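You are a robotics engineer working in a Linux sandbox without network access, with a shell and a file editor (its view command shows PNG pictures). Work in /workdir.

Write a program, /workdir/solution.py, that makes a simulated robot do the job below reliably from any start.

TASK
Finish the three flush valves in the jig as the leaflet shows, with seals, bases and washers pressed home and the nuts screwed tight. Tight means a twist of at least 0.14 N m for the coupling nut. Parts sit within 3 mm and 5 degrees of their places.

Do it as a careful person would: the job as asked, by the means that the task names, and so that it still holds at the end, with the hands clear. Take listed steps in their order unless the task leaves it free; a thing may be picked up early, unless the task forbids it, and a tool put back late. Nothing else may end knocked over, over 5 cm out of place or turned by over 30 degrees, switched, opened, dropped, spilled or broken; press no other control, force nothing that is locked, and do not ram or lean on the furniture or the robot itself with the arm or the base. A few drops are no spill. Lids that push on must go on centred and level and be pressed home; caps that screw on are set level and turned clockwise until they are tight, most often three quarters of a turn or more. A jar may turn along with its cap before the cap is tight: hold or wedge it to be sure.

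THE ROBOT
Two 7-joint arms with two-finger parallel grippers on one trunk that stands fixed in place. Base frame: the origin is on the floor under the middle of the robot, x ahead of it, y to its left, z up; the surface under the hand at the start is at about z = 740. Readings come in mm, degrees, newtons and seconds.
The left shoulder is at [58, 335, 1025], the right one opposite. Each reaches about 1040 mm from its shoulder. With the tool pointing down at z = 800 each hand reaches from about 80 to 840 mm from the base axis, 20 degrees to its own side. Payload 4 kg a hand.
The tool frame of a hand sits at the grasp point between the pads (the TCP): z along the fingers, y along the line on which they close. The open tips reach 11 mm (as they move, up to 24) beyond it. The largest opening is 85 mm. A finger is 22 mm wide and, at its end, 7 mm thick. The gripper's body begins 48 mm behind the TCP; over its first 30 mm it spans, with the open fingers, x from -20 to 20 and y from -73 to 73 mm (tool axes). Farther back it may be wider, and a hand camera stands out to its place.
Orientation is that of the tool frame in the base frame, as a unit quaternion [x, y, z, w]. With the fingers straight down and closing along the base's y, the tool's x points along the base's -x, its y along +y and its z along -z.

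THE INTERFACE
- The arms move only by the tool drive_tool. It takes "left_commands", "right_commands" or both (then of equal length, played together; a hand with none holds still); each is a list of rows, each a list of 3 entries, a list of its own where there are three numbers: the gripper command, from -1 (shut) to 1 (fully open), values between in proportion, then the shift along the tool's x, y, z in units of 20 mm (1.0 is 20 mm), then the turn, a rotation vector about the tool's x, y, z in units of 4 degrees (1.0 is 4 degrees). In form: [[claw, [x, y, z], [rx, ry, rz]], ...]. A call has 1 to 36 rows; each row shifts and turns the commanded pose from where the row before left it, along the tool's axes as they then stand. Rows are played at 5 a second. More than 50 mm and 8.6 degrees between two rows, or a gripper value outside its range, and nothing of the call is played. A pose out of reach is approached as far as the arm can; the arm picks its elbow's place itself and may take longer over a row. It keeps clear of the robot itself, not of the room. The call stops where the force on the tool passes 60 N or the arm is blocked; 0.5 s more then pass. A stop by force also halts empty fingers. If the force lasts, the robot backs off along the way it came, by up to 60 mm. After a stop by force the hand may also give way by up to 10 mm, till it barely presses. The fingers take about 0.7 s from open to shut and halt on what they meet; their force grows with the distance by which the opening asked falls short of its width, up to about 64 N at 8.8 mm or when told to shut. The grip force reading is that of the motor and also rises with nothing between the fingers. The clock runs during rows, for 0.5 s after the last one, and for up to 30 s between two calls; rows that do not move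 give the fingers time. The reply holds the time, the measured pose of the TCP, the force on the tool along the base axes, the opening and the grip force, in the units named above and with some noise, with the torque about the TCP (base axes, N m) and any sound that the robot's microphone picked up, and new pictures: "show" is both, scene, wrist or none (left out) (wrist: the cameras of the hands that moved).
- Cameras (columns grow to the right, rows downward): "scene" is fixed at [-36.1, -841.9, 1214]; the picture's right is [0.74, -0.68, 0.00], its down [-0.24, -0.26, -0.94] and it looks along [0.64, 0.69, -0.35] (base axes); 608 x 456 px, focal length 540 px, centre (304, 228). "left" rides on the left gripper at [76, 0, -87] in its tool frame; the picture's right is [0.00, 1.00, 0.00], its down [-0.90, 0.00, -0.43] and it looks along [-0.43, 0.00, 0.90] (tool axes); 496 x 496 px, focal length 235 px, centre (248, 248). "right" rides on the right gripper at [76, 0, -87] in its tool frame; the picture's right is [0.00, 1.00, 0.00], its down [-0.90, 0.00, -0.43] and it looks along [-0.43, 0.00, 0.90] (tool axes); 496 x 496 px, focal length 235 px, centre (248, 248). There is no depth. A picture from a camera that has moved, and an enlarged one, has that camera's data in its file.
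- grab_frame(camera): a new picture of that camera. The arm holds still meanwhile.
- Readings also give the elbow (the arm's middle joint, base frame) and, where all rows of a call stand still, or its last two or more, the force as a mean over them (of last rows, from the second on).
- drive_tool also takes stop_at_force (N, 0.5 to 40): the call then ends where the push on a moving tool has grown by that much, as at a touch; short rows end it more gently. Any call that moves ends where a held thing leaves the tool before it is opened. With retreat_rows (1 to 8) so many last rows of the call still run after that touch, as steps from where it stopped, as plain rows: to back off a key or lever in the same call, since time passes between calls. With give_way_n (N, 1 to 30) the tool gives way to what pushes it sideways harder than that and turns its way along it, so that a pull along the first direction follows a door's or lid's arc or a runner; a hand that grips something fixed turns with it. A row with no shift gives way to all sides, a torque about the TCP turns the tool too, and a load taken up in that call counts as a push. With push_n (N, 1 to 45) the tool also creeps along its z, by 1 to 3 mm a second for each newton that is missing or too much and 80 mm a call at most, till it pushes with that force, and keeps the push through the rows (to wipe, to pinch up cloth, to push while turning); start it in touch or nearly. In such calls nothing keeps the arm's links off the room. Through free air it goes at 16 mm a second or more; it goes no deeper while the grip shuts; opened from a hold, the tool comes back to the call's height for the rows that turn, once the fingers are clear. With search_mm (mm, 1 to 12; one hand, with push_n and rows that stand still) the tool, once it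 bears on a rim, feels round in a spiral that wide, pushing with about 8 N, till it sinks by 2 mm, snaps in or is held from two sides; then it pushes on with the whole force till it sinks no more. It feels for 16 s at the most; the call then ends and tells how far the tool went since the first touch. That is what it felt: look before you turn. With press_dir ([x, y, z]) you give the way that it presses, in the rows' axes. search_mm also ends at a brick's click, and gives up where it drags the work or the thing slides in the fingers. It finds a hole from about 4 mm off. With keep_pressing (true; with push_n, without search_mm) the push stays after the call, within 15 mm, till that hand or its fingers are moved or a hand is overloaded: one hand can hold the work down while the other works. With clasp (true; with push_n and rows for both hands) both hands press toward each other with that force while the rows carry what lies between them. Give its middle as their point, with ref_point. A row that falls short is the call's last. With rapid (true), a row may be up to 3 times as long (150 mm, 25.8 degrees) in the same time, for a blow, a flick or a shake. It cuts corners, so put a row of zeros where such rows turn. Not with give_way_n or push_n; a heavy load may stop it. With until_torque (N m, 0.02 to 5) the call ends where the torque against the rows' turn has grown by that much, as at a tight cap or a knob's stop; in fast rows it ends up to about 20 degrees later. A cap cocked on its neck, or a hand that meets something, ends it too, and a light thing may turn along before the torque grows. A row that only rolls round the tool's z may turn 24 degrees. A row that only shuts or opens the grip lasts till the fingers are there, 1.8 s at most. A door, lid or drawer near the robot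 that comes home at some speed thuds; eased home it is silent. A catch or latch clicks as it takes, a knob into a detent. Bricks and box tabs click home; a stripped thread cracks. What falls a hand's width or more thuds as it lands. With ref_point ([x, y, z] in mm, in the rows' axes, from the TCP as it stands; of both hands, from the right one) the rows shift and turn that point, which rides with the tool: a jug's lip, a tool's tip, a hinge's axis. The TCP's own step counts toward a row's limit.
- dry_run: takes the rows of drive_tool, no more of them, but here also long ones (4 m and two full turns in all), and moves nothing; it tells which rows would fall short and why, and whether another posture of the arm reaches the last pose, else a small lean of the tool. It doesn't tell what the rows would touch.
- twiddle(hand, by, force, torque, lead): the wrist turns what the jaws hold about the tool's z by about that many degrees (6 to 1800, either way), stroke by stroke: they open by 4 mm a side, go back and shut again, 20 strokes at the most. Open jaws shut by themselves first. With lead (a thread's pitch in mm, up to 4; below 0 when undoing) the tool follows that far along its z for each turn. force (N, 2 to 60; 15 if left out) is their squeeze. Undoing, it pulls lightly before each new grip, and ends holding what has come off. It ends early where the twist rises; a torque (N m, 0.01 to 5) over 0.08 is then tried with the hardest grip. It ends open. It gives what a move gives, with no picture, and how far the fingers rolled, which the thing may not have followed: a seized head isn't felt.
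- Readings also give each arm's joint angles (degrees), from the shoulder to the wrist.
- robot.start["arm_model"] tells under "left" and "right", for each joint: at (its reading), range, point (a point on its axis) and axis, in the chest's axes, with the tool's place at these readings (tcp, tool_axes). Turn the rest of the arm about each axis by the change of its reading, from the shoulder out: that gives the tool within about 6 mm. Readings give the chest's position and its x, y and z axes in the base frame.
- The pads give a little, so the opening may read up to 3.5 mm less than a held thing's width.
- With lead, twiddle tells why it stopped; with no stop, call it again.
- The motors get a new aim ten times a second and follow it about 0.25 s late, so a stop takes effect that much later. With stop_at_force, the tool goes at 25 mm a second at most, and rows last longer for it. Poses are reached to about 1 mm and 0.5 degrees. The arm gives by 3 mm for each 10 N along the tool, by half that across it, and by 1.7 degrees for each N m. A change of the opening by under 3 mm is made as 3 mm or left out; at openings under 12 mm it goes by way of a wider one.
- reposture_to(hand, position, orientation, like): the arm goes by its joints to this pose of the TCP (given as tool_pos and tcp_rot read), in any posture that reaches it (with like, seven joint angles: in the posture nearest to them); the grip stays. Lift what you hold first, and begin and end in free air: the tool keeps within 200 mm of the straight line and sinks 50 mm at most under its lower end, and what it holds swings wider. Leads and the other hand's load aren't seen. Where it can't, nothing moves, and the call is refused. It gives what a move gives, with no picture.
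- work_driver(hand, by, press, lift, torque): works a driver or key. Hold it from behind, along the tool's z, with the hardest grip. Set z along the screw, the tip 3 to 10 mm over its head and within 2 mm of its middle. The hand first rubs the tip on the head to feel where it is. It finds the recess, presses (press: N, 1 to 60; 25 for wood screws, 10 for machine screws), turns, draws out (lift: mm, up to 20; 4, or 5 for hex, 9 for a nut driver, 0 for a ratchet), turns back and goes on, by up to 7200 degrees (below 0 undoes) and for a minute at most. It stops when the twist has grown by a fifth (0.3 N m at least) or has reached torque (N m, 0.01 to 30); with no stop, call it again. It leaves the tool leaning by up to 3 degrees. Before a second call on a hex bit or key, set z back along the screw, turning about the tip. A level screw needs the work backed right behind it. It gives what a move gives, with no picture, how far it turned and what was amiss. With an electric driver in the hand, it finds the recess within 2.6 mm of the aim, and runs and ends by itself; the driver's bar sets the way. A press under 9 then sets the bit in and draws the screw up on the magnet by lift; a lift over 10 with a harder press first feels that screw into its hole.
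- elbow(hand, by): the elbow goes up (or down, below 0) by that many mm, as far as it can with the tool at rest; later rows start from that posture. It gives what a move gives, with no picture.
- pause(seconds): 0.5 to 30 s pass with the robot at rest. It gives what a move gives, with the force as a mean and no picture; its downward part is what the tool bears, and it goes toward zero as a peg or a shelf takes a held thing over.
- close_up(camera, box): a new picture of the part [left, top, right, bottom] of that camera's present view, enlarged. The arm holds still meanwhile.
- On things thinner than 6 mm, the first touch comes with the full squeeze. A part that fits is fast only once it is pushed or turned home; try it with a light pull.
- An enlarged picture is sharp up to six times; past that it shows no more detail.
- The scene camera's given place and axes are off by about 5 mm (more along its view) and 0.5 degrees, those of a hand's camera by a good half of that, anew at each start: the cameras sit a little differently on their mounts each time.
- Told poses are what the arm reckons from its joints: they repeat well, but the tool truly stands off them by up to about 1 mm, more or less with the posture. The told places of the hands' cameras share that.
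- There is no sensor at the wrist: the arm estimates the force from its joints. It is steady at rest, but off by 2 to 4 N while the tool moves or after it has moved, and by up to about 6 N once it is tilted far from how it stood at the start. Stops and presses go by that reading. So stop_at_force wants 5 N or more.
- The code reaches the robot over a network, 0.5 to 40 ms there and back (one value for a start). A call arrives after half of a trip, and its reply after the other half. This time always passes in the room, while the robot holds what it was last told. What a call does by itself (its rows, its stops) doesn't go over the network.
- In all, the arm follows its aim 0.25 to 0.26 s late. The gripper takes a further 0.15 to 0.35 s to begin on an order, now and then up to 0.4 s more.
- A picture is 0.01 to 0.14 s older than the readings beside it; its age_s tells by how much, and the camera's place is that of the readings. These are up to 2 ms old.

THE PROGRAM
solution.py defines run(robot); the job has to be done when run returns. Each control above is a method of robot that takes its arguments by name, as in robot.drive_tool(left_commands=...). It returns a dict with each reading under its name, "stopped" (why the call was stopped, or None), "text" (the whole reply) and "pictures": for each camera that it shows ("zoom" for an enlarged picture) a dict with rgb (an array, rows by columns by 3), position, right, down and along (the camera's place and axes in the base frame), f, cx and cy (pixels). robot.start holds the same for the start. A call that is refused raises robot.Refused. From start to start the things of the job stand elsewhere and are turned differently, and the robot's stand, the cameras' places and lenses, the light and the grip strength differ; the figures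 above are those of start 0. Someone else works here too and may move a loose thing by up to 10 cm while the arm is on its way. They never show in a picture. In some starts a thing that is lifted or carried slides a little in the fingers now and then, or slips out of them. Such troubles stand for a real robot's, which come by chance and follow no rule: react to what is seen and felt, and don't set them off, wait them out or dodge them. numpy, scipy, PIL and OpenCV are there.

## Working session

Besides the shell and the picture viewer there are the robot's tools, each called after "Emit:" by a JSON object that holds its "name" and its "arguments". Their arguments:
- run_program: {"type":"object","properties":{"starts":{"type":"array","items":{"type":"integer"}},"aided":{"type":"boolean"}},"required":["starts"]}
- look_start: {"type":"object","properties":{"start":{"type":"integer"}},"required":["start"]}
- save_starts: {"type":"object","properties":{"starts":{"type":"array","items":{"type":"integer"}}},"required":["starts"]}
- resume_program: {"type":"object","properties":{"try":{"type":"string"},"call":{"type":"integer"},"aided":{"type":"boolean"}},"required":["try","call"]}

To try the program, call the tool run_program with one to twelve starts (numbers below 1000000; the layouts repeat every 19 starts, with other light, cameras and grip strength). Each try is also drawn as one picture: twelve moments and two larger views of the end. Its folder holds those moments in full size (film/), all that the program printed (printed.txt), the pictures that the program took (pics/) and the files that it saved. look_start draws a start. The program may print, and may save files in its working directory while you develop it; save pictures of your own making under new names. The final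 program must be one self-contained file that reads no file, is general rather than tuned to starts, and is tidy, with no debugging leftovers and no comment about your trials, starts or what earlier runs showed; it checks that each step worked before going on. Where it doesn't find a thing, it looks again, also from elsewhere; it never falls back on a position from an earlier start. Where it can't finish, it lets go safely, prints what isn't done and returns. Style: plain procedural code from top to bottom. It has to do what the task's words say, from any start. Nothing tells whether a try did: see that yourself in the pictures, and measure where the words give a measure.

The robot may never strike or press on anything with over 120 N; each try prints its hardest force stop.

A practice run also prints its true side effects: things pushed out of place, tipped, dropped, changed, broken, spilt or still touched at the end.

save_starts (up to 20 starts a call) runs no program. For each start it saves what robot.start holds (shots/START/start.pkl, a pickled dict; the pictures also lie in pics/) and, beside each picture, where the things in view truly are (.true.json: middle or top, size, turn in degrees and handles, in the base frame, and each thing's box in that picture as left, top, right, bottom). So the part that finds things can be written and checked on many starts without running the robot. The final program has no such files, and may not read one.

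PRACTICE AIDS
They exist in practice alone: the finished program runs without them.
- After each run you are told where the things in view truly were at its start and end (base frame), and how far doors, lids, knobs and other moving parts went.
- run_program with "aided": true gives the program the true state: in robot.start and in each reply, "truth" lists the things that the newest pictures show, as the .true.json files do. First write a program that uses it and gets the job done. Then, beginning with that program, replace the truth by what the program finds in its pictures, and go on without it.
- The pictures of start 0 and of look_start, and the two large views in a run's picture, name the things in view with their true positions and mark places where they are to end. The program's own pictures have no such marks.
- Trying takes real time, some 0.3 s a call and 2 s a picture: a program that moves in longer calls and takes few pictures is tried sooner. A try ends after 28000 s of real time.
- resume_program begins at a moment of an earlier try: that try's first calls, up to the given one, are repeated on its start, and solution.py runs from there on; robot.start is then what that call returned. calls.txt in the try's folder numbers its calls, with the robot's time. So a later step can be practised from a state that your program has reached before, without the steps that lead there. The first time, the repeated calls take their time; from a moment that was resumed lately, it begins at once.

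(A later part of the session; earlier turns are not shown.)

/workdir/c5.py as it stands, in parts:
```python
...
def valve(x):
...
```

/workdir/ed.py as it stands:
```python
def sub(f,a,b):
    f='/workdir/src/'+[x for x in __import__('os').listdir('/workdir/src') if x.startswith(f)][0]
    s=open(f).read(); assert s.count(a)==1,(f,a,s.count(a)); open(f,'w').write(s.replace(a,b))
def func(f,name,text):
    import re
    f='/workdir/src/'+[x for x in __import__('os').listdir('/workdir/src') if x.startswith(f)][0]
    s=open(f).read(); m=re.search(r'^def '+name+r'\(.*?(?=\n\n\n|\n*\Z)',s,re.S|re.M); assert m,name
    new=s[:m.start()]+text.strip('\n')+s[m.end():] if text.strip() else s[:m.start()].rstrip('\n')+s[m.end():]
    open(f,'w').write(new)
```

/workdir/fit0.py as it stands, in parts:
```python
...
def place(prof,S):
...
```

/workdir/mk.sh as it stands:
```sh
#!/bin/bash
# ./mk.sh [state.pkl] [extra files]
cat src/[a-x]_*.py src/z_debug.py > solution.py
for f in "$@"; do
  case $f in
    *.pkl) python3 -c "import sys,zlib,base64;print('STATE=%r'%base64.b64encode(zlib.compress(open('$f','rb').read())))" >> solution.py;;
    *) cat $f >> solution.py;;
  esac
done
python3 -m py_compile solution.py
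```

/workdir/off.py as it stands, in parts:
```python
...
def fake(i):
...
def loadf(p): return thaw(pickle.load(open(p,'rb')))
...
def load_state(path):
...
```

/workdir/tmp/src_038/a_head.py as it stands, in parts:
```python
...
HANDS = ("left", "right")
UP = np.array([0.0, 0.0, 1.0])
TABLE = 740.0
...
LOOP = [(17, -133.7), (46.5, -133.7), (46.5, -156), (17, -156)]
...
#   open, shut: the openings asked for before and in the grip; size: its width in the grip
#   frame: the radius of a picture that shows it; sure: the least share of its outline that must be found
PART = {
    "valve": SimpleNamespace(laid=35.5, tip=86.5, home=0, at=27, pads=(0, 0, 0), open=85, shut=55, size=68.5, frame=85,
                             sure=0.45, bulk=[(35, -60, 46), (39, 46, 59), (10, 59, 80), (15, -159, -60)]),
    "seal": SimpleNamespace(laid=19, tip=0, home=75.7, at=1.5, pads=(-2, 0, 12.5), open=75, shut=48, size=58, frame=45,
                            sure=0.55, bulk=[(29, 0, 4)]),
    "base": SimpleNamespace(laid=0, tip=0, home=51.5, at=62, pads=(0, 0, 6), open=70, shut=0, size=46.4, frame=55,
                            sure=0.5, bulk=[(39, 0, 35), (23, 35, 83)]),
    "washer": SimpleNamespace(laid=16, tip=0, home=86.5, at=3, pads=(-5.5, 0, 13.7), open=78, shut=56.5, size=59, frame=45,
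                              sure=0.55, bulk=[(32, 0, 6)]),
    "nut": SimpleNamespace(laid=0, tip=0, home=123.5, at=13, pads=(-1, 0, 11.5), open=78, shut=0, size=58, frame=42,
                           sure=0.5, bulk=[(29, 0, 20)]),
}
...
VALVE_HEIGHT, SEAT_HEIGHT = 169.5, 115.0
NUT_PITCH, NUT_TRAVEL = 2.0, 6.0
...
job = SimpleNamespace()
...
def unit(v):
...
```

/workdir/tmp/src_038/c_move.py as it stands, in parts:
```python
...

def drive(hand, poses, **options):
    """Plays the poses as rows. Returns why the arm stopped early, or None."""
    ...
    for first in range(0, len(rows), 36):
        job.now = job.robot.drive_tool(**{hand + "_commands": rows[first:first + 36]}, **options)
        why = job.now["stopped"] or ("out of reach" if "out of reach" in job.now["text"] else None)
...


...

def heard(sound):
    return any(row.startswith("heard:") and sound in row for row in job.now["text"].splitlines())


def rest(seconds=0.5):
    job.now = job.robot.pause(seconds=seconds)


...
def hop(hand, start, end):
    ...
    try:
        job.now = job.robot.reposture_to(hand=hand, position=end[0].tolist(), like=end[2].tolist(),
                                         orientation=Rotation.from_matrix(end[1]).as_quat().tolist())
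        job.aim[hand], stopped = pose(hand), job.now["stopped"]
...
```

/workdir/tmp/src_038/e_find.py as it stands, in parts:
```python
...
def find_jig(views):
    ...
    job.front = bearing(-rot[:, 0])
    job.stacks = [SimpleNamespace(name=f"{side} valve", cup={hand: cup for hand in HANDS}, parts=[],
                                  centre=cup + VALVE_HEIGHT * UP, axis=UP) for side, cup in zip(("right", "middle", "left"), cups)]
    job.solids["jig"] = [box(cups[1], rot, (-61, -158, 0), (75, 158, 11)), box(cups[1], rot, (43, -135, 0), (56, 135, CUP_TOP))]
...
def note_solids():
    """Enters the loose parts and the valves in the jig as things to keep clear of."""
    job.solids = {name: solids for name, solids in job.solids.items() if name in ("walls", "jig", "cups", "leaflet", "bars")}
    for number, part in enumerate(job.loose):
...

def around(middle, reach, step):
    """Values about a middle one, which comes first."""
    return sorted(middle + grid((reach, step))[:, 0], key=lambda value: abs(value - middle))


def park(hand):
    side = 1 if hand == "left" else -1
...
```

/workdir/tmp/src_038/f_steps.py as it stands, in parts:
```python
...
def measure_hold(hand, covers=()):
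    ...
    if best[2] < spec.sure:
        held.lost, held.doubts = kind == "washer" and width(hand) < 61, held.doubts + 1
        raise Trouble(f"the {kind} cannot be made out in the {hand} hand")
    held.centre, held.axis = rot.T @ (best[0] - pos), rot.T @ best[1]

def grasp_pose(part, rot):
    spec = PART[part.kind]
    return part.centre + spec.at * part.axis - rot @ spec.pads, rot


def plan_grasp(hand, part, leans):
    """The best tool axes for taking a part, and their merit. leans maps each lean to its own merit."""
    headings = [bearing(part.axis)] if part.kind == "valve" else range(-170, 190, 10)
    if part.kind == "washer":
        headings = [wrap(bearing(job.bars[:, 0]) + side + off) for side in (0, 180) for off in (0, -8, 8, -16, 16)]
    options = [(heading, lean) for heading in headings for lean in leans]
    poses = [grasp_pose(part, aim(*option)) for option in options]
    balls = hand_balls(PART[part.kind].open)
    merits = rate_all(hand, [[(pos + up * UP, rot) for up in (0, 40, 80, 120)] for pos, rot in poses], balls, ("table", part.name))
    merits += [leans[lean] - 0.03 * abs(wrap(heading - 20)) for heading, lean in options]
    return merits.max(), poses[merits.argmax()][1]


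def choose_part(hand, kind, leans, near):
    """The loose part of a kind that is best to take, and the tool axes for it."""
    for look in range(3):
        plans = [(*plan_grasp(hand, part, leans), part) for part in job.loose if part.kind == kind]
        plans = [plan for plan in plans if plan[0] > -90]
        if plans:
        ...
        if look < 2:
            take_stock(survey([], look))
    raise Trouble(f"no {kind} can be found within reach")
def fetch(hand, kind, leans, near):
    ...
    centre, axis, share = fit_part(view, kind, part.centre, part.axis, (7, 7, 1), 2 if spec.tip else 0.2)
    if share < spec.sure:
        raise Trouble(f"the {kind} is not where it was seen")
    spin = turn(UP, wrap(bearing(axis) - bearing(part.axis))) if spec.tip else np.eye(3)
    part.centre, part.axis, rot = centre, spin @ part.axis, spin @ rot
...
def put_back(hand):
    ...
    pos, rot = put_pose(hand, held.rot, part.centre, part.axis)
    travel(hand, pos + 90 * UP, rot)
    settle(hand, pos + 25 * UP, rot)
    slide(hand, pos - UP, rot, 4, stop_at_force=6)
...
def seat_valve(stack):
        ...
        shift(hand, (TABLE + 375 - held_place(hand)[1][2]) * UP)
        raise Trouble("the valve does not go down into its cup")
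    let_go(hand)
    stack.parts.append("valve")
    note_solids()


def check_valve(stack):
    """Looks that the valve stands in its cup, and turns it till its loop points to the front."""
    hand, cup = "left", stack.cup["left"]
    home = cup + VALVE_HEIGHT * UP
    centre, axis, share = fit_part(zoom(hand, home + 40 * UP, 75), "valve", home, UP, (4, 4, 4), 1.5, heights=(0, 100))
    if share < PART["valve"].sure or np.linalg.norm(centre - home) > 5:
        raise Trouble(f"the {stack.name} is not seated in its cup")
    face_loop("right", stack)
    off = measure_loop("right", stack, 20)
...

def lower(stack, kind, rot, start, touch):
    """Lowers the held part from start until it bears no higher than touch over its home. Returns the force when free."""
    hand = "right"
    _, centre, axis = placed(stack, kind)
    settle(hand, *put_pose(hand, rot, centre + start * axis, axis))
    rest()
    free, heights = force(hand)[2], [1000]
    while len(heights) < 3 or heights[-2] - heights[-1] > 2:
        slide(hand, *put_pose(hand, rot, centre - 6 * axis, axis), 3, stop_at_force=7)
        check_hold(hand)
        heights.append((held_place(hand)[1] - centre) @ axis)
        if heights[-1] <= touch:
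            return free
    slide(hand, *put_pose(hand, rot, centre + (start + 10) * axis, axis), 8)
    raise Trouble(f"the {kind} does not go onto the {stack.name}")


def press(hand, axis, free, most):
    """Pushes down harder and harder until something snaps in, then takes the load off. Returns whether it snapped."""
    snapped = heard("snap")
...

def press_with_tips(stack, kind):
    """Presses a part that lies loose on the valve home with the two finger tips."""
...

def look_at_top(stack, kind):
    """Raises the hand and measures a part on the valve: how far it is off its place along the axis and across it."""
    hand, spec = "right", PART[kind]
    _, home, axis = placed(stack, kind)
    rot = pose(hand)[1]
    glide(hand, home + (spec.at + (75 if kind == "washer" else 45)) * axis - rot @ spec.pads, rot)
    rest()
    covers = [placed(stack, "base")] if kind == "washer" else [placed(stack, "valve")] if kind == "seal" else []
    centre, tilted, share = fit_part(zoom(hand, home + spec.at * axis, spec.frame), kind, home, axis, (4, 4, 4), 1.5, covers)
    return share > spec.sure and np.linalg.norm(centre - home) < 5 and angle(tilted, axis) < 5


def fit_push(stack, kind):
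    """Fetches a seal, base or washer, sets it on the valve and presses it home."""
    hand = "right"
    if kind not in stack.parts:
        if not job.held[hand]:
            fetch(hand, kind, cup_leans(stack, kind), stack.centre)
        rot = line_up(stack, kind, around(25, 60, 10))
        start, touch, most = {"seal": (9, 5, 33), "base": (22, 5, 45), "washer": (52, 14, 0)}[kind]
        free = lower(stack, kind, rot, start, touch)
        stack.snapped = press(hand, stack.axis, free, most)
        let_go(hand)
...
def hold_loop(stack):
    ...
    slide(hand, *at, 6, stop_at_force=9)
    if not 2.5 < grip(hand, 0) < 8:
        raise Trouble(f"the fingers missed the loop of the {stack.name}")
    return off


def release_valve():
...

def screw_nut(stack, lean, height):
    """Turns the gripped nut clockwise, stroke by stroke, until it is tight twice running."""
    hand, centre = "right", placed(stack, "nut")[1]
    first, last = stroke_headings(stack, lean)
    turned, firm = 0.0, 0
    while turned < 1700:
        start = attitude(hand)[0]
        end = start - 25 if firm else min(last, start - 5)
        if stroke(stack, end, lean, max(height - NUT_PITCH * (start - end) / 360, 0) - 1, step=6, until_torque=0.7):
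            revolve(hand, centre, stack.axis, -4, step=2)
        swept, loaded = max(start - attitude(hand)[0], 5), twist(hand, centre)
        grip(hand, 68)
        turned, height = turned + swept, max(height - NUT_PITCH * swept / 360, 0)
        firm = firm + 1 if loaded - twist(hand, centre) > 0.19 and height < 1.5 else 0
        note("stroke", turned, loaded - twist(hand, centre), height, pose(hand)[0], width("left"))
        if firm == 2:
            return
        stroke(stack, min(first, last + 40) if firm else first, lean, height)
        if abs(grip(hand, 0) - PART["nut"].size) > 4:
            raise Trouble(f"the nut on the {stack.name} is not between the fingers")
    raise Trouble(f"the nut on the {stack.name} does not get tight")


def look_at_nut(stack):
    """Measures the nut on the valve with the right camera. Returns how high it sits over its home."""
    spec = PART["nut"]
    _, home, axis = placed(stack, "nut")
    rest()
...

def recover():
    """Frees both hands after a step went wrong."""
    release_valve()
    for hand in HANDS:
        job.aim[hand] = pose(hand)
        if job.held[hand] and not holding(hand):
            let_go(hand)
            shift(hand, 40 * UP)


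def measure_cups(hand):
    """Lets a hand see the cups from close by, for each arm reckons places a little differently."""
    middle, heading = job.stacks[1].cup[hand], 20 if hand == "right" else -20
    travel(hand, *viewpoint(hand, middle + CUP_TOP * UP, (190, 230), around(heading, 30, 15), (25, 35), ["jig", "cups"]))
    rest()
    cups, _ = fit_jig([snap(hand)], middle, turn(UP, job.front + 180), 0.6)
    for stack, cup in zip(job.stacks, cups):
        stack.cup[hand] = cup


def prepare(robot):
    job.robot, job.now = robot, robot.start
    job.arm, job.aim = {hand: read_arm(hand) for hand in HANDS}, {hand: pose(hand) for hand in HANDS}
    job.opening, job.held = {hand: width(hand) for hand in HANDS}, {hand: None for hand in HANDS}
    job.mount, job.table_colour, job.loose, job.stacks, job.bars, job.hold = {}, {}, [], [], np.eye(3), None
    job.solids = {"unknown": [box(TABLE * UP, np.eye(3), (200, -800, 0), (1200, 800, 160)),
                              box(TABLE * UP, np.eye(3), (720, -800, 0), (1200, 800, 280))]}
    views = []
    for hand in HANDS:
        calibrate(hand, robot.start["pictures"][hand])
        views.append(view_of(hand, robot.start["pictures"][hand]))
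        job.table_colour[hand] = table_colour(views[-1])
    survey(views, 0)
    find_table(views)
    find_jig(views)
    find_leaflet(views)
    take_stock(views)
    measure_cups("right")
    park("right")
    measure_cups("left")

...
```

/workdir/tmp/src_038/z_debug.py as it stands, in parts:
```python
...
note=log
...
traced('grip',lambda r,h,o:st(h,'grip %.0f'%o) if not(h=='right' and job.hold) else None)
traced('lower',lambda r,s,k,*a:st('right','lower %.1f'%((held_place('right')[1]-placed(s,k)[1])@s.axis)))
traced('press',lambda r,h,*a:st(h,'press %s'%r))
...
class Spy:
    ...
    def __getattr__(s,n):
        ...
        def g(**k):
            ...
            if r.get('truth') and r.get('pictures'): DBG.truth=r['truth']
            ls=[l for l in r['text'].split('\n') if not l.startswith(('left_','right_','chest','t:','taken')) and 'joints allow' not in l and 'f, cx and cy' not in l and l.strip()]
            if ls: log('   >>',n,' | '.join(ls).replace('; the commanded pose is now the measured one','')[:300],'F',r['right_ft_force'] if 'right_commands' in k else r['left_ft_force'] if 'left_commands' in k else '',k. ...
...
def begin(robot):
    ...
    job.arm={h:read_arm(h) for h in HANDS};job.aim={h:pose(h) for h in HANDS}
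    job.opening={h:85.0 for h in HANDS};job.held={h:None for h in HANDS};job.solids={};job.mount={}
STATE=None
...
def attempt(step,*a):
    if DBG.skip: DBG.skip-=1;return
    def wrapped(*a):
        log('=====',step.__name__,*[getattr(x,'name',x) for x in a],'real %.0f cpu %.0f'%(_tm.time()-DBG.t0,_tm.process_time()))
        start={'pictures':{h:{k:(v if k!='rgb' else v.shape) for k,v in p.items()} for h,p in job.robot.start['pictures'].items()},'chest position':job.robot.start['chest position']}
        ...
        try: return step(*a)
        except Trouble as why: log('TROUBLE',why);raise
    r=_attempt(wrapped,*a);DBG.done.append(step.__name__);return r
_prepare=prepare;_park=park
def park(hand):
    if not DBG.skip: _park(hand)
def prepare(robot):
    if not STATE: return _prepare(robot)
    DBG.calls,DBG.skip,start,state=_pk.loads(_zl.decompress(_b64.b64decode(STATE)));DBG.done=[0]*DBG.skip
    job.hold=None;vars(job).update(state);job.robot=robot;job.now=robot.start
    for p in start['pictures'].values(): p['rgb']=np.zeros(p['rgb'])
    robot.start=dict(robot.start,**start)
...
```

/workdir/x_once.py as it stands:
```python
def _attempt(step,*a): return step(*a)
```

View /workdir/tmp/m.png

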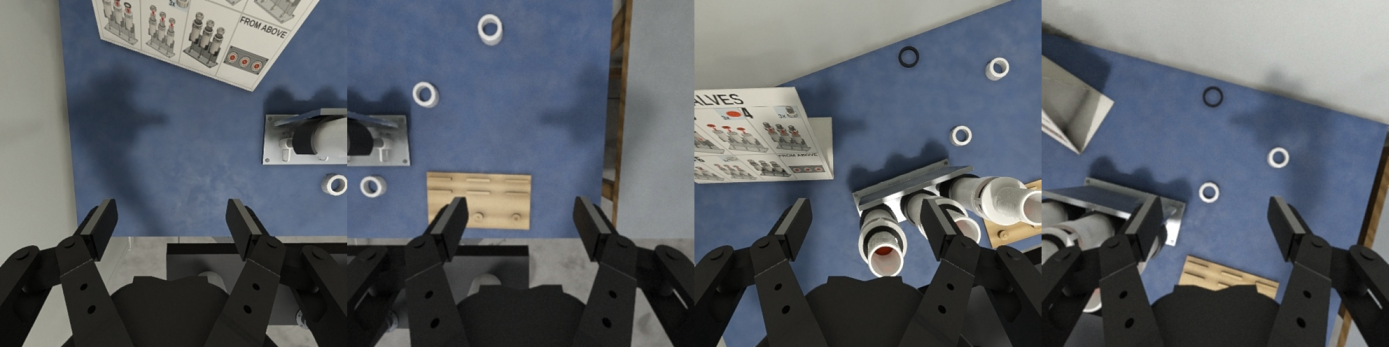

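```bash
cd /workdir && cat > e1.py <<'E'
from ed import *
# ---- sounds
sub('c_','''def drive(hand, poses, **options):''','''def receive(reply):
    job.now = reply
    job.sounds += " ".join(row for row in reply["text"].splitlines() if row.startswith("heard:"))


def heard(sound):
    """Whether the sound has come up since it was last asked for."""
    found, job.sounds = sound in job.sounds, job.sounds.replace(sound, "")
    return found


def drive(hand, poses, **options):''')
sub('c_','''def heard(sound):
    return any(row.startswith("heard:") and sound in row for row in job.now["text"].splitlines())


''','')
sub('c_','''job.now = job.robot.drive_tool(**{hand + "_commands": rows[first:first + 36]}, **options)''','''receive(job.robot.drive_tool(**{hand + "_commands": rows[first:first + 36]}, **options))''')
sub('c_','job.now = job.robot.pause(seconds=seconds)','receive(job.robot.pause(seconds=seconds))')
sub('c_','''        job.now = job.robot.reposture_to(hand=hand, position=end[0].tolist(), like=end[2].tolist(),
                                         orientation=Rotation.from_matrix(end[1]).as_quat().tolist())''','''        receive(job.robot.reposture_to(hand=hand, position=end[0].tolist(), like=end[2].tolist(),
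                                       orientation=Rotation.from_matrix(end[1]).as_quat().tolist()))''')
# ---- finding
func('e_','take_stock','''
def sightings(views, kind, near, blocked):
    """The loose parts of a kind that these views show, the surest first. Thin parts may have come off their board."""
    spec, seen = PART[kind], []
    for laid in (spec.laid, 0) if spec.thin else (spec.laid,):
        places = table_places(8 if kind == "valve" else 4, laid)
        places = places if near is None else places[np.linalg.norm(places - near, axis=1) < 260]
        for score, centre, axis in candidates(views, kind, places, 5, blocked, spec.tip):
            part = SimpleNamespace(kind=kind, centre=centre, axis=axis)
            view = max(views, key=lambda v: in_sight(v, part, blocked) - np.linalg.norm(v.eye - centre) / 1500)
            if score > 0.45 and in_sight(view, part, blocked) > 0.6:
                part.centre, tilted, share = fit_part(view, kind, centre, axis, (6, 6, 0.1), 3 if spec.tip else 0.1, tries=2)
                part.axis = turn(UP, bearing(tilted) - bearing(axis)) @ axis
                seen += [(score + share + 0.1 * (laid == spec.laid), part)] * (share > spec.sure + 0.12)
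    return [part for _, part in sorted(seen, key=lambda pair: -pair[0])]


def take_stock(views, near=None):
    """Brings the list of loose parts up to date with these views, all over the table or round one place."""
    fixed = ["walls", "jig", "cups", "leaflet"] + [stack.name for stack in job.stacks]
    for kind in ("valve", "base", "nut", "seal", "washer"):
        blocked = fixed + [part.name for part in job.loose if part.kind != kind and part.kind in ("valve", "base") and kind != "valve"]
        unseen = [part for part in job.loose if part.kind == kind and (
            max(in_sight(view, part, blocked) for view in views) < 0.95 or near is not None and np.linalg.norm(part.centre - near) > 240)]
        found = []
        for part in sightings(views, kind, near, blocked) + unseen if missing(kind) else ():
            if all(np.linalg.norm(part.centre - one.centre) > 45 for one in found):
                found.append(part)
        job.loose = [part for part in job.loose if part.kind != kind] + found[:missing(kind)]
        note_solids()


def find_rails():
    """The washers lie in a row, each on two rails that run along the row."""
    washers = np.array([part.centre for part in job.loose if part.kind == "washer"])
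    job.rails = turn(UP, bearing(np.linalg.svd(washers - washers.mean(0))[2][0]) if len(washers) > 1 else 90)
    job.solids["rails"] = [box(centre, job.rails, (-42, -19, -10), (42, 19, 0)) for centre in washers]
''')
sub('e_','"leaflet", "bars")','"leaflet", "rails")')
func('e_','around','''
def around(middle, reach, step):
    """Values about a middle one. The first is the middle itself at a step's first try, and another one at each further try."""
    values = sorted(middle + grid((reach, step))[:, 0], key=lambda value: abs(value - middle))
    return np.roll(values, -3 * job.tries)
''')
func('e_','survey','''
def survey():
    """Pictures of the whole table from both hands, taken from other places each time."""
    aside, views = np.array([30, -70, -15]) * (0, 1, -1)[job.surveys % 3], []
    job.surveys += 1
    for hand, pos, rot in (("left", (430, 440, 1100), aim(0, 18)), ("right", (430, -440, 1100), aim(0, 18)),
                           ("left", (590, 130, 1140), aim(-20, 25)), ("right", (660, -200, 1140), aim(15, 25))):
        if not job.held[hand]:
            travel(hand, pos + aside, rot)
            rest()
            views.append(snap(hand))
            if pos[1] == 130:
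                park(hand)
    return views
''')
sub('a_','''#   frame: the radius''','''#   thin: whether it is laid out on the board, which leaves room under it for the finger tips
#   frame: the radius''')
sub('a_','sure=0.45, bulk','sure=0.45, thin=False, bulk')
sub('a_','sure=0.55, bulk=[(29, 0, 4)]','sure=0.55, thin=True, bulk=[(29, 0, 4)]')
sub('a_','sure=0.5, bulk=[(39, 0, 35)','sure=0.5, thin=False, bulk=[(39, 0, 35)')
sub('a_','sure=0.55, bulk=[(32, 0, 6)]','sure=0.55, thin=True, bulk=[(32, 0, 6)]')
sub('a_','sure=0.5, bulk=[(29, 0, 20)]','sure=0.5, thin=False, bulk=[(29, 0, 20)]')
# ---- picking
sub('f_','''        held.lost, held.doubts = kind == "washer" and width(hand) < 61, held.doubts + 1
''','''        held.lost = kind == "washer" and width(hand) < 61
''')
func('f_','grasp_pose','''
def grasp_pose(part, rot):
    spec = PART[part.kind]
    return part.centre + spec.at * part.axis - rot @ spec.pads, rot


def lies_flat(part):
    return PART[part.kind].thin and part.centre[2] < TABLE + PART[part.kind].laid - 3.5


def pick_pose(part, rot):
    """The pose in which to take a loose part. Where it lies flat, the finger tips stay level with its underside."""
    pos, _ = grasp_pose(part, rot)
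    corner = pos + rot @ [-11, 0, tip_reach(PART[part.kind].size)]
    return pos + lies_flat(part) * (part.centre[2] - 0.8 - corner[2]) * UP, rot
''')
func('f_','plan_grasp','''
def plan_grasp(hand, part, leans):
    """The best tool axes for taking a part, and their merit. leans maps each lean to its own merit."""
    headings = {bearing(part.axis): 0} if part.kind == "valve" else {h: -0.03 * abs(wrap(h - 20)) for h in range(-170, 190, 10)}
    if lies_flat(part):
        leans = {lean: merit - 0.6 * lean for lean, merit in leans.items()}
    elif part.kind == "washer":
        headings = {wrap(bearing(job.rails[:, 0]) + side + off): -0.2 * abs(off) for side in (0, 180) for off in (0, -8, 8, -16, 16)}
    for centre, tried in job.picks:
        if np.linalg.norm(centre - part.centre) < 20:
            headings = {h: merit - 5 * max(1 - abs(wrap(h - tried)) / 30, 0) for h, merit in headings.items()}
    options = [(heading, lean) for heading in headings for lean in leans]
    poses = [pick_pose(part, aim(*option)) for option in options]
    balls = hand_balls(PART[part.kind].open)
    merits = rate_all(hand, [[(pos + up * UP, rot) for up in (0, 40, 80, 120)] for pos, rot in poses], balls, ("table", part.name))
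    merits += [headings[heading] + leans[lean] for heading, lean in options]
    return merits.max(), poses[merits.argmax()][1]
''')
sub('f_','take_stock(survey([], look))','take_stock(survey())')
func('f_','fetch','''
def look_closely(hand, part):
    """Measures a loose part from just above it. Returns by how much it is turned from what was thought."""
    spec = PART[part.kind]
    rest()
    view = zoom(hand, part.centre + spec.at / 2 * part.axis, spec.frame + 8)
    centre, axis, share = fit_part(view, part.kind, part.centre, part.axis, (7, 7, 1), 2 if spec.tip else 0.2)
    spin = turn(UP, wrap(bearing(axis) - bearing(part.axis))) if spec.tip else np.eye(3)
    axis = spin @ part.axis
    if spec.thin and share < 0.85:
        fit = fit_part(view, part.kind, np.r_[part.centre[:2], TABLE + 10], UP, (9, 9, 12), 4)
        centre, axis, share = fit if fit[2] > share + 0.08 else (centre, axis, share)
    if share < spec.sure:
        raise Trouble(f"the {part.kind} is not where it was seen")
    part.centre, part.axis = np.r_[centre[:2], TABLE] if spec.thin and centre[2] < TABLE + 3 else centre, axis
    return spin


def fetch(hand, kind, leans, near):
    """Finds a part, looks at it afresh from above and from close by, and picks it up."""
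    spec = PART[kind]
    part, rot = choose_part(hand, kind, leans, near)
    heading, lean = bearing(np.cross(UP, rot[:, 1])), np.degrees(np.arcsin(rot[2, 0]))
    middle = part.centre - 30 * part.axis * (kind == "valve")
    travel(hand, *viewpoint(hand, middle, (330, 280, 380), around(heading, 60, 20), around(lean + 5, 20, 10), [part.name]), spec.open)
    rest()
    take_stock([snap(hand)], part.centre)
    part, rot = choose_part(hand, kind, leans, part.centre)
    hover = (80 if kind == "valve" else 45) * UP
    travel(hand, pick_pose(part, rot)[0] + hover, rot, spec.open)
    pos, rot = pick_pose(part, look_closely(hand, part) @ rot)
    job.picks.append((part.centre, bearing(np.cross(UP, rot[:, 1]))))
    settle(hand, pos + 0.7 * hover, rot)
    if slide(hand, pos, rot, 5, stop_at_force=9) and np.linalg.norm(pose(hand)[0] - pos) > 3:
        shift(hand, hover)
        raise Trouble(f"the fingers met something on their way to the {kind}")
    grip(hand, spec.shut)
    pos, rot = pose(hand)
    job.held[hand] = SimpleNamespace(kind=kind, centre=rot.T @ (part.centre - pos), axis=rot.T @ part.axis,
                                     origin=part, rot=rot, lost=False, failures=0)
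    job.loose = [one for one in job.loose if one is not part]
    note_solids()
    check_hold(hand)
    slide(hand, pos + 16 * UP, step=6)
    slide(hand, pos + 110 * UP, step=15 if kind == "washer" else 25)
    check_hold(hand)
''')
sub('f_','''    travel(hand, pos + 90 * UP, rot)
    settle(hand, pos + 25 * UP, rot)''','''    travel(hand, pos + 110 * UP, rot)
    settle(hand, pos + 25 * UP, rot)''')
# ---- valves
sub('f_','''        raise Trouble("the valve does not go down into its cup")
    let_go(hand)
    stack.parts.append("valve")
    note_solids()
''','''        raise Trouble("the valve does not go down into its cup")
    grip(hand, PART["valve"].open)
    home = cup + VALVE_HEIGHT * UP
    centre, _, share = fit_part(zoom(hand, home + 40 * UP, 75), "valve", home, UP, (4, 4, 4), 1.5, heights=(0, 100))
    if share < PART["valve"].sure or np.linalg.norm(centre - home) > 5:
        grip(hand, PART["valve"].shut)
        shift(hand, (TABLE + 375 - held_place(hand)[1][2]) * UP, 10)
        raise Trouble(f"the {stack.name} is not seated in its cup")
    job.held[hand] = None
    stack.parts.append("valve")
    note_solids()
''')
sub('f_','''def check_valve(stack):
    """Looks that the valve stands in its cup, and turns it till its loop points to the front."""
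    hand, cup = "left", stack.cup["left"]
    home = cup + VALVE_HEIGHT * UP
    centre, axis, share = fit_part(zoom(hand, home + 40 * UP, 75), "valve", home, UP, (4, 4, 4), 1.5, heights=(0, 100))
    if share < PART["valve"].sure or np.linalg.norm(centre - home) > 5:
        raise Trouble(f"the {stack.name} is not seated in its cup")
''','''def turn_valve(stack):
    """Turns the valve, which stands between the open left fingers, till its loop points to the front."""
    hand, cup = "left", stack.cup["left"]
''')
sub('f_','    check_valve(stack)\n','    turn_valve(stack)\n')
# ---- push fits
func('f_','lower','''
def lower(stack, kind, rot, start, touch):
    """Lowers the held part from start until it bears no higher than touch over its home. Returns the force when free."""
    hand = "right"
    _, centre, axis = placed(stack, kind)
    settle(hand, *put_pose(hand, rot, centre + start * axis, axis))
    rest()
    check_hold(hand)
    free, heights, job.sounds = force(hand)[2], [1000], ""
    while len(heights) < 3 or heights[-2] - heights[-1] > 2:
        slide(hand, *put_pose(hand, rot, centre - 6 * axis, axis), 3, stop_at_force=7)
        heights.append((held_place(hand)[1] - centre) @ axis)
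        if heights[-1] <= touch or not holding(hand):
            return free
    if kind == "washer" and heights[-1] < 38:
        return free
    slide(hand, *put_pose(hand, rot, centre + (start + 10) * axis, axis), 8)
    raise Trouble(f"the {kind} does not go onto the {stack.name}")
''')
func('f_','press_with_tips','''
def press_with_tips(stack, kind, above):
    """Presses a part that lies loose on the valve, so far above its place, home with the two finger tips."""
    hand = "right"
    opening, height = {"seal": (24, 3), "base": (34, 83), "washer": (50, 6)}[kind]
    _, centre, axis = placed(stack, kind)
    rot = pose(hand)[1]
    there = centre + height * axis - rot @ [-10, 0, tip_reach(opening)]
    glide(hand, there + (above + 18) * axis, rot, 10)
    grip(hand, opening)
    settle(hand, there + (above + 9) * axis, rot)
    free = force(hand)[2]
    slide(hand, there - 7 * axis, rot, 3, stop_at_force=8)
    snapped = press(hand, axis, free, 45)
    shift(hand, 6 * axis)
    grip(hand, PART[kind].open)
    return snapped
''')
func('f_','look_at_top','''
def look_at_top(stack, kind):
    """Looks down on the valve's top part. Returns how high it lies over its home, or None where it is not to be seen."""
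    hand, spec = "right", PART[kind]
    _, home, axis = placed(stack, kind)
    pos, rot = pose(hand)
    station = home + (spec.at + (75 if kind == "washer" else 45)) * axis - rot @ spec.pads
    if np.linalg.norm((pos - station)[:2]) < 25:
        glide(hand, station, rot)
    else:
        travel(hand, station, stack.rot, spec.open)
    rest()
    view = zoom(hand, home + spec.at * axis, spec.frame + 5)
    covers = [placed(stack, "base")] if kind == "washer" else [placed(stack, "valve")] if kind == "seal" else []
    best = home, axis, 0.0
    for span, lean in ((4, 1.5), (26 if kind == "washer" else 8, 5)):
        if best[2] < spec.sure + 0.2:
            fit = fit_part(view, kind, home + (span - 4) * axis, axis, (4, 4, span), lean, covers)
            best = fit if fit[2] > best[2] + 0.06 else best
    above = (best[0] - home) @ axis
    return above if best[2] > spec.sure and np.linalg.norm(best[0] - home - above * axis) < 6 else None
''')
func('f_','fit_push','''
def set_on(stack, kind):
    """Fetches a seal, base or washer and sets it on the valve. Seal and base are pressed while they are held."""
    hand = "right"
    if not job.held[hand]:
        fetch(hand, kind, cup_leans(stack, kind), stack.centre)
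    stack.rot = line_up(stack, kind, around(25, 60, 10))
    start, touch, most = {"seal": (9, 5, 33), "base": (22, 5, 45), "washer": (52, 14, 0)}[kind]
    free = lower(stack, kind, stack.rot, start, touch)
    stack.snapped, stack.presses = press(hand, stack.axis, free, most * holding(hand)), 0
    let_go(hand)
    stack.parts.append(kind)
    note_solids()


def fit_push(stack, kind):
    """Puts a seal, base or washer on the valve and sees to it that it is pressed home."""
    if kind not in stack.parts:
        set_on(stack, kind)
    above = look_at_top(stack, kind)
    if not stack.snapped and (above is not None or not stack.presses):
        stack.presses += 1
        stack.snapped = press_with_tips(stack, kind, max(above or 0, 0))
        above = look_at_top(stack, kind)
    if above is None and not stack.snapped:
        stack.parts.remove(kind)
        raise Trouble(f"the {kind} is not on the {stack.name}")
    if not stack.snapped and (stack.presses < 3 or above > 3):
        raise Trouble(f"the {kind} did not snap home on the {stack.name}")
''')
# ---- nuts
sub('f_','''    if not 2.5 < grip(hand, 0) < 8:
        raise Trouble(f"the fingers missed the loop of the {stack.name}")
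''','''    if not 2.5 < grip(hand, 0) < 8:
        raise Trouble(f"the fingers missed the loop of the {stack.name}")
    # Fingers that turn the loop push the valve's foot away; this draws it back.
    shift(hand, LOOP[1][0] * (1 - np.cos(np.radians(off))) * level(job.front + off), 4)
''')
func('f_','stroke','''
def stroke(stack, heading, lean, height, sink=0.0, step=8, **options):
    """Turns the right hand about the nut to a heading and a height, all the way aiming lower by sink."""
    start = attitude("right")[0]
    count = max(1, int(np.ceil(abs(heading - start) / step)))
    offset = job.aim["right"][0] - nut_pose(stack, start, lean, height)[0]
    poses = [(nut_pose(stack, start + t * (heading - start), lean, height - sink), 1 - t) for t in np.arange(1, count + 1) / count]
    return drive("right", [(pos + left * offset, rot) for (pos, rot), left in poses], **options)
''')
func('f_','screw_nut','''
def screw_nut(stack, lean, height):
    """Turns the gripped nut clockwise, stroke by stroke, until it is tight twice running.

    The hand bears down on the nut all the while, since a pull would draw the base out of its catch."""
    hand, centre = "right", placed(stack, "nut")[1]
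    first, last = stroke_headings(stack, lean)
    turned, firm, free = 0.0, 0, force(hand)[2]
    while turned < 1700:
        start = attitude(hand)[0]
        end = start - 25 if firm else min(last, start - 5)
        if stroke(stack, end, lean, max(height - NUT_PITCH * (start - end) / 360, 0), sink=3, step=6, until_torque=0.7):
            revolve(hand, centre, stack.axis, -4, step=2)
        if heard("pop") and not press(hand, stack.axis, free, 45):
            print(f"Something came loose in the {stack.name} and was not heard to snap back.")
        swept, loaded, f = max(start - attitude(hand)[0], 5), twist(hand, centre), force(hand)
        grip(hand, 68)
        turned, height, free = turned + swept, max(height - NUT_PITCH * swept / 360, 0), force(hand)[2]
        firm = firm + 1 if loaded - twist(hand, centre) > 0.19 and height < 1.5 else 0
        note("stroke", turned, loaded - twist(hand, centre), height, pose(hand)[0], width("left"), f - force(hand))
        if firm == 2:
            return
        stroke(stack, min(first, last + 40) if firm else first, lean, height)
        if abs(grip(hand, 0) - PART["nut"].size) > 4:
            raise Trouble(f"the nut on the {stack.name} is not between the fingers")
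    raise Trouble(f"the nut on the {stack.name} does not get tight")
''')
sub('f_','''    if share < spec.sure:
        raise Trouble(f"the nut is not seen on the {stack.name}")
''','''    stack.unseen = stack.unseen + 1 if share < spec.sure else 0
    if stack.unseen:
        raise Trouble(f"the nut is not seen on the {stack.name}")
''')
sub('f_','''    hand = "right"
    if "nut" not in stack.parts and not job.held[hand]:
''','''    hand = "right"
    if stack.unseen > 1:
        stack.parts.remove("nut")
        stack.unseen = 0
    if "nut" not in stack.parts and not job.held[hand]:
''')
sub('e_','parts=[],\n','parts=[], unseen=0,\n')
# ---- the job
s=open('src/f_steps.py').read()
s=s[:s.index('def recover():')]+'''def recover():
    """Frees both hands after a step went wrong. A part that keeps failing is put back, to be taken afresh."""
    for hand in HANDS[::-1]:
        job.aim[hand], held = pose(hand), job.held[hand]
        if hand == "left":
            release_valve()
        if held and not holding(hand):
            let_go(hand)
            shift(hand, 40 * UP)
        elif held:
            held.failures += 1
            if held.failures % 3 == 0:
                put_back(hand)
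        elif width(hand) > job.opening[hand] + 1.5:
            grip(hand, min(width(hand) + 20, 85))


def prepare(robot):
    """Reads the arms and the cameras. Returns the views that the hands have at the start."""
    job.robot, job.now, job.sounds = robot, robot.start, ""
    job.arm, job.aim = {hand: read_arm(hand) for hand in HANDS}, {hand: pose(hand) for hand in HANDS}
    job.opening, job.held = {hand: width(hand) for hand in HANDS}, {hand: None for hand in HANDS}
    job.mount, job.table_colour, job.loose, job.picks, job.hold, job.surveys = {}, {}, [], [], None, 0
    job.stacks = [SimpleNamespace(name=f"{side} valve", parts=[], unseen=0) for side in ("right", "middle", "left")]
    job.solids = {"unknown": [box(TABLE * UP, np.eye(3), (200, -800, 0), (1200, 800, 160)),
                              box(TABLE * UP, np.eye(3), (720, -800, 0), (1200, 800, 280))]}
    views = []
    for hand in HANDS:
        if not calibrate(hand, robot.start["pictures"][hand]):
            calibrate(hand, robot.grab_frame(camera=hand)["pictures"][hand])
        views.append(view_of(hand, robot.start["pictures"][hand]))
        job.table_colour[hand] = table_colour(views[-1])
    return views


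def explore(views):
    """Finds the table, the jig, the leaflet and all the parts."""
    views += survey()
    find_table(views)
    find_jig(views)
    find_leaflet(views)
    take_stock(views)
    find_rails()
    if len(job.loose) < 15 and job.tries < 2:
        raise Trouble("not all the parts are in sight")


def measure_cups(hand):
    """Lets a hand see the cups from close by, for each arm reckons places a little differently."""
    park(other(hand))
    middle, heading = job.stacks[1].cup[hand], 20 if hand == "right" else -20
    travel(hand, *viewpoint(hand, middle + CUP_TOP * UP, (190, 230), around(heading, 30, 15), (25, 35), ["jig", "cups"]))
    rest()
    cups, _ = fit_jig([snap(hand)], middle, turn(UP, job.front + 180), 0.6)
    for stack, cup in zip(job.stacks, cups):
        stack.cup[hand] = cup


def withdraw():
    """Puts down what the hands hold and takes them clear of the work."""
    for hand in HANDS[::-1]:
        if job.held[hand]:
            put_back(hand)
        park(hand)


def attempt(step, *arguments):
    """Tries a step until it works. Returns whether it did."""
    for job.tries in range(8):
        try:
            if job.tries or job.failed:
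                recover()
            step(*arguments)
            return True
        except (Trouble, ValueError, job.robot.Refused) as why:
            print(f"Trouble: {why}")
    job.failed = True
    return False


def run(robot):
    views = prepare(robot)
    steps = [("finding the jig and the parts", explore, views)]
    steps += [(f"measuring the cups with the {hand} hand", measure_cups, hand) for hand in HANDS[::-1]]
    steps += [(f"setting the {stack.name} in its cup", fit_valve, stack) for stack in job.stacks]
    steps += [("taking the left hand aside", park, "left")]
    for kind in ("seal", "base", "washer"):
        steps += [(f"pressing the {kind} onto the {stack.name}", fit_push, stack, kind) for stack in job.stacks[::-1]]
    for stack in job.stacks:
        steps += [(f"screwing the nut onto the {stack.name}", fit_nut, stack), (f"setting the {stack.name} straight", straighten, stack)]
    while steps and attempt(*steps[0][1:]):
        del steps[0]
    if not attempt(withdraw):
        steps.append(("taking the hands clear",))
    print("Not done: " + "; ".join(step[0] for step in steps) + "." if steps else "All three valves are finished.")
'''
s=s.replace("job.hold, job.surveys = {}, {}, [], [], None, 0","job.hold = {}, {}, [], [], None\n    job.surveys, job.failed = 0, False")
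open('src/f_steps.py','w').write(s)
sub('e_','''    job.stacks = [SimpleNamespace(name=f"{side} valve", cup={hand: cup for hand in HANDS}, parts=[], unseen=0,
                                  centre=cup + VALVE_HEIGHT * UP, axis=UP) for side, cup in zip(("right", "middle", "left"), cups)]
''','''    for stack, cup in zip(job.stacks, cups):
        stack.cup, stack.centre, stack.axis = {hand: cup for hand in HANDS}, cup + VALVE_HEIGHT * UP, UP
''')
# ---- dev harness
s=open('src/z_debug.py').read()
s=s.replace("if not l.startswith(('left_','right_','chest','t:','taken'))","if not l.startswith(('left_','right_','chest','t:','taken','stops so far','head pan'))")
s=s.replace("job.solids={};job.mount={}","job.solids={};job.mount={};job.tries=0;job.picks=[];job.sounds='';job.failed=False;job.surveys=0")
s=s.replace("if DBG.skip: DBG.skip-=1;return\n","if DBG.skip: DBG.skip-=1;return True\n")
s=s.replace("*[getattr(x,'name',x) for x in a]","*[getattr(x,'name',x) for x in a if not isinstance(x,list)]")
s=s.replace("except Trouble as why: log('TROUBLE',why);raise","except Exception as why: log('TROUBLE',why,'' if isinstance(why,Trouble) else _tb.format_exc());raise")
s=s.replace("""_prepare=prepare;_park=park
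def park(hand):
    if not DBG.skip: _park(hand)
""","_prepare=prepare\n")
s=s.replace("job.hold=None;vars(job).update(state);job.robot=robot;job.now=robot.start\n","""job.hold=None;job.picks=[];job.sounds='';job.failed=False;job.surveys=1;vars(job).update(state);job.robot=robot;job.now=robot.start
    if 'bars' in state:
        job.rails=job.bars;job.solids['rails']=job.solids.pop('bars');del job.bars;DBG.skip+=3+(DBG.skip>=3);DBG.done=[0]*DBG.skip
        for s in job.stacks: s.unseen=0
""")
s=s.replace("def park(hand):\n    if not DBG.skip","")
s=s.replace("traced('lower'","traced('look_at_top',lambda r,*a:log('top',r))\ntraced('recover',lambda r,*a:log('recovered'))\ntraced('lower'")
open('src/z_debug.py','w').write(s)
open('x_once.py','w').write("def _attempt(step,*a):\n    job.tries=0;step(*a);return True\n")
E
python3 e1.py && ./mk.sh && cat > t1.py <<'E'
exec(open('off.py').read());fake(10);DBG.loud=True
import glob
st_=sorted(glob.glob('runs/037_start10/state_*'),key=lambda p:int(p.split('_')[-1][:-4]))
load_state(st_[-2]);job.rails=job.bars
for h in HANDS: job.held[h]=None
for n in (491,509):
    vs=loadf(f'runs/037_start10/v{n}.pkl');take_stock(vs)
p=[p for p in job.loose if p.kind=='washer'][0];print(p.centre,plan_grasp('right',p,cup_leans(job.stacks[0],'washer')),cup_leans(job.stacks[0],'washer'))
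E
python3 t1.py | grep -v "far nut" | cut -c1-200
```

```text
[0|0]  far washer [ 910.1 -126.7  740. ] moved [ 0.1 -3.7 -0. ] axis [0. 0.] share 1.00  
[0|0] stock n(625,-190) n(779,-365) n(381,-24) w(910,-127)
[0|0]  far washer [ 910.  -126.9  740. ] moved [-0.  -3.9 -0. ] axis [0. 0.] share 1.00  
[0|0] stock n(780,-365) n(625,-189) n(380,-23) w(910,-127)
[0|0] leans {25: 0, 30: -2, 35: -4, 40: -6, 20: -2, 15: -4, 10: -6}
[0|0]   plan washer 3 -25 hd 20
[0|0] leans {25: 0, 30: -2, 35: -4, 40: -6, 20: -2, 15: -4, 10: -6}
[ 910.  -126.9  740. ] (np.float64(-25.0), array([[ 0.8,  0.3,  0.5],
       [ 0.3, -0.9,  0.2],
       [ 0.6,  0. , -0.8]])) {25: np.float64(0.0), 30: np.float64(-2.0), 35: np.float64(-4.0), 40: np.float64(-6.0), 20: np.float64(-2.0), 15: np.float64(-4.0), 10: np.float64(-6.0)}
```

```bash
cd /workdir && cat > e2.py <<'E'
from ed import *
sub('f_','''    above = look_at_top(stack, kind)
    if not stack.snapped and (above is not None''','''    above = look_at_top(stack, kind)
    if heard("pop") or (above or 0) > 4:
        stack.snapped = False
    if not stack.snapped and (above is not None''')
E
python3 e2.py; cat > x3.py <<'E'
_line_up=line_up
DROPPED={}
def line_up(stack,kind,headings):
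    rng=np.random.default_rng(int(abs(job.robot.start['right_tool_pos'][0]*10+job.stacks[0].cup['left'][1]*100))+len(kind))
    DROPPED[kind]=DROPPED.get(kind,0)+1
    if kind in('seal','washer') and DROPPED[kind]==2:
        p,R=pose('right');to=p+unit((stack.centre-p)*[1,1,0])*rng.uniform(20,170)+UP*rng.uniform(0,90)+np.r_[rng.normal(0,30,2),0]
        try: travel('right',to,R)
        except Trouble: pass
        o=job.opening['right'];log('FORCED DROP',kind,held_place('right')[1]);grip('right',85);grip('right',o)
    return _line_up(stack,kind,headings)
E
./mk.sh x3.py
```

```text
(no output)
```

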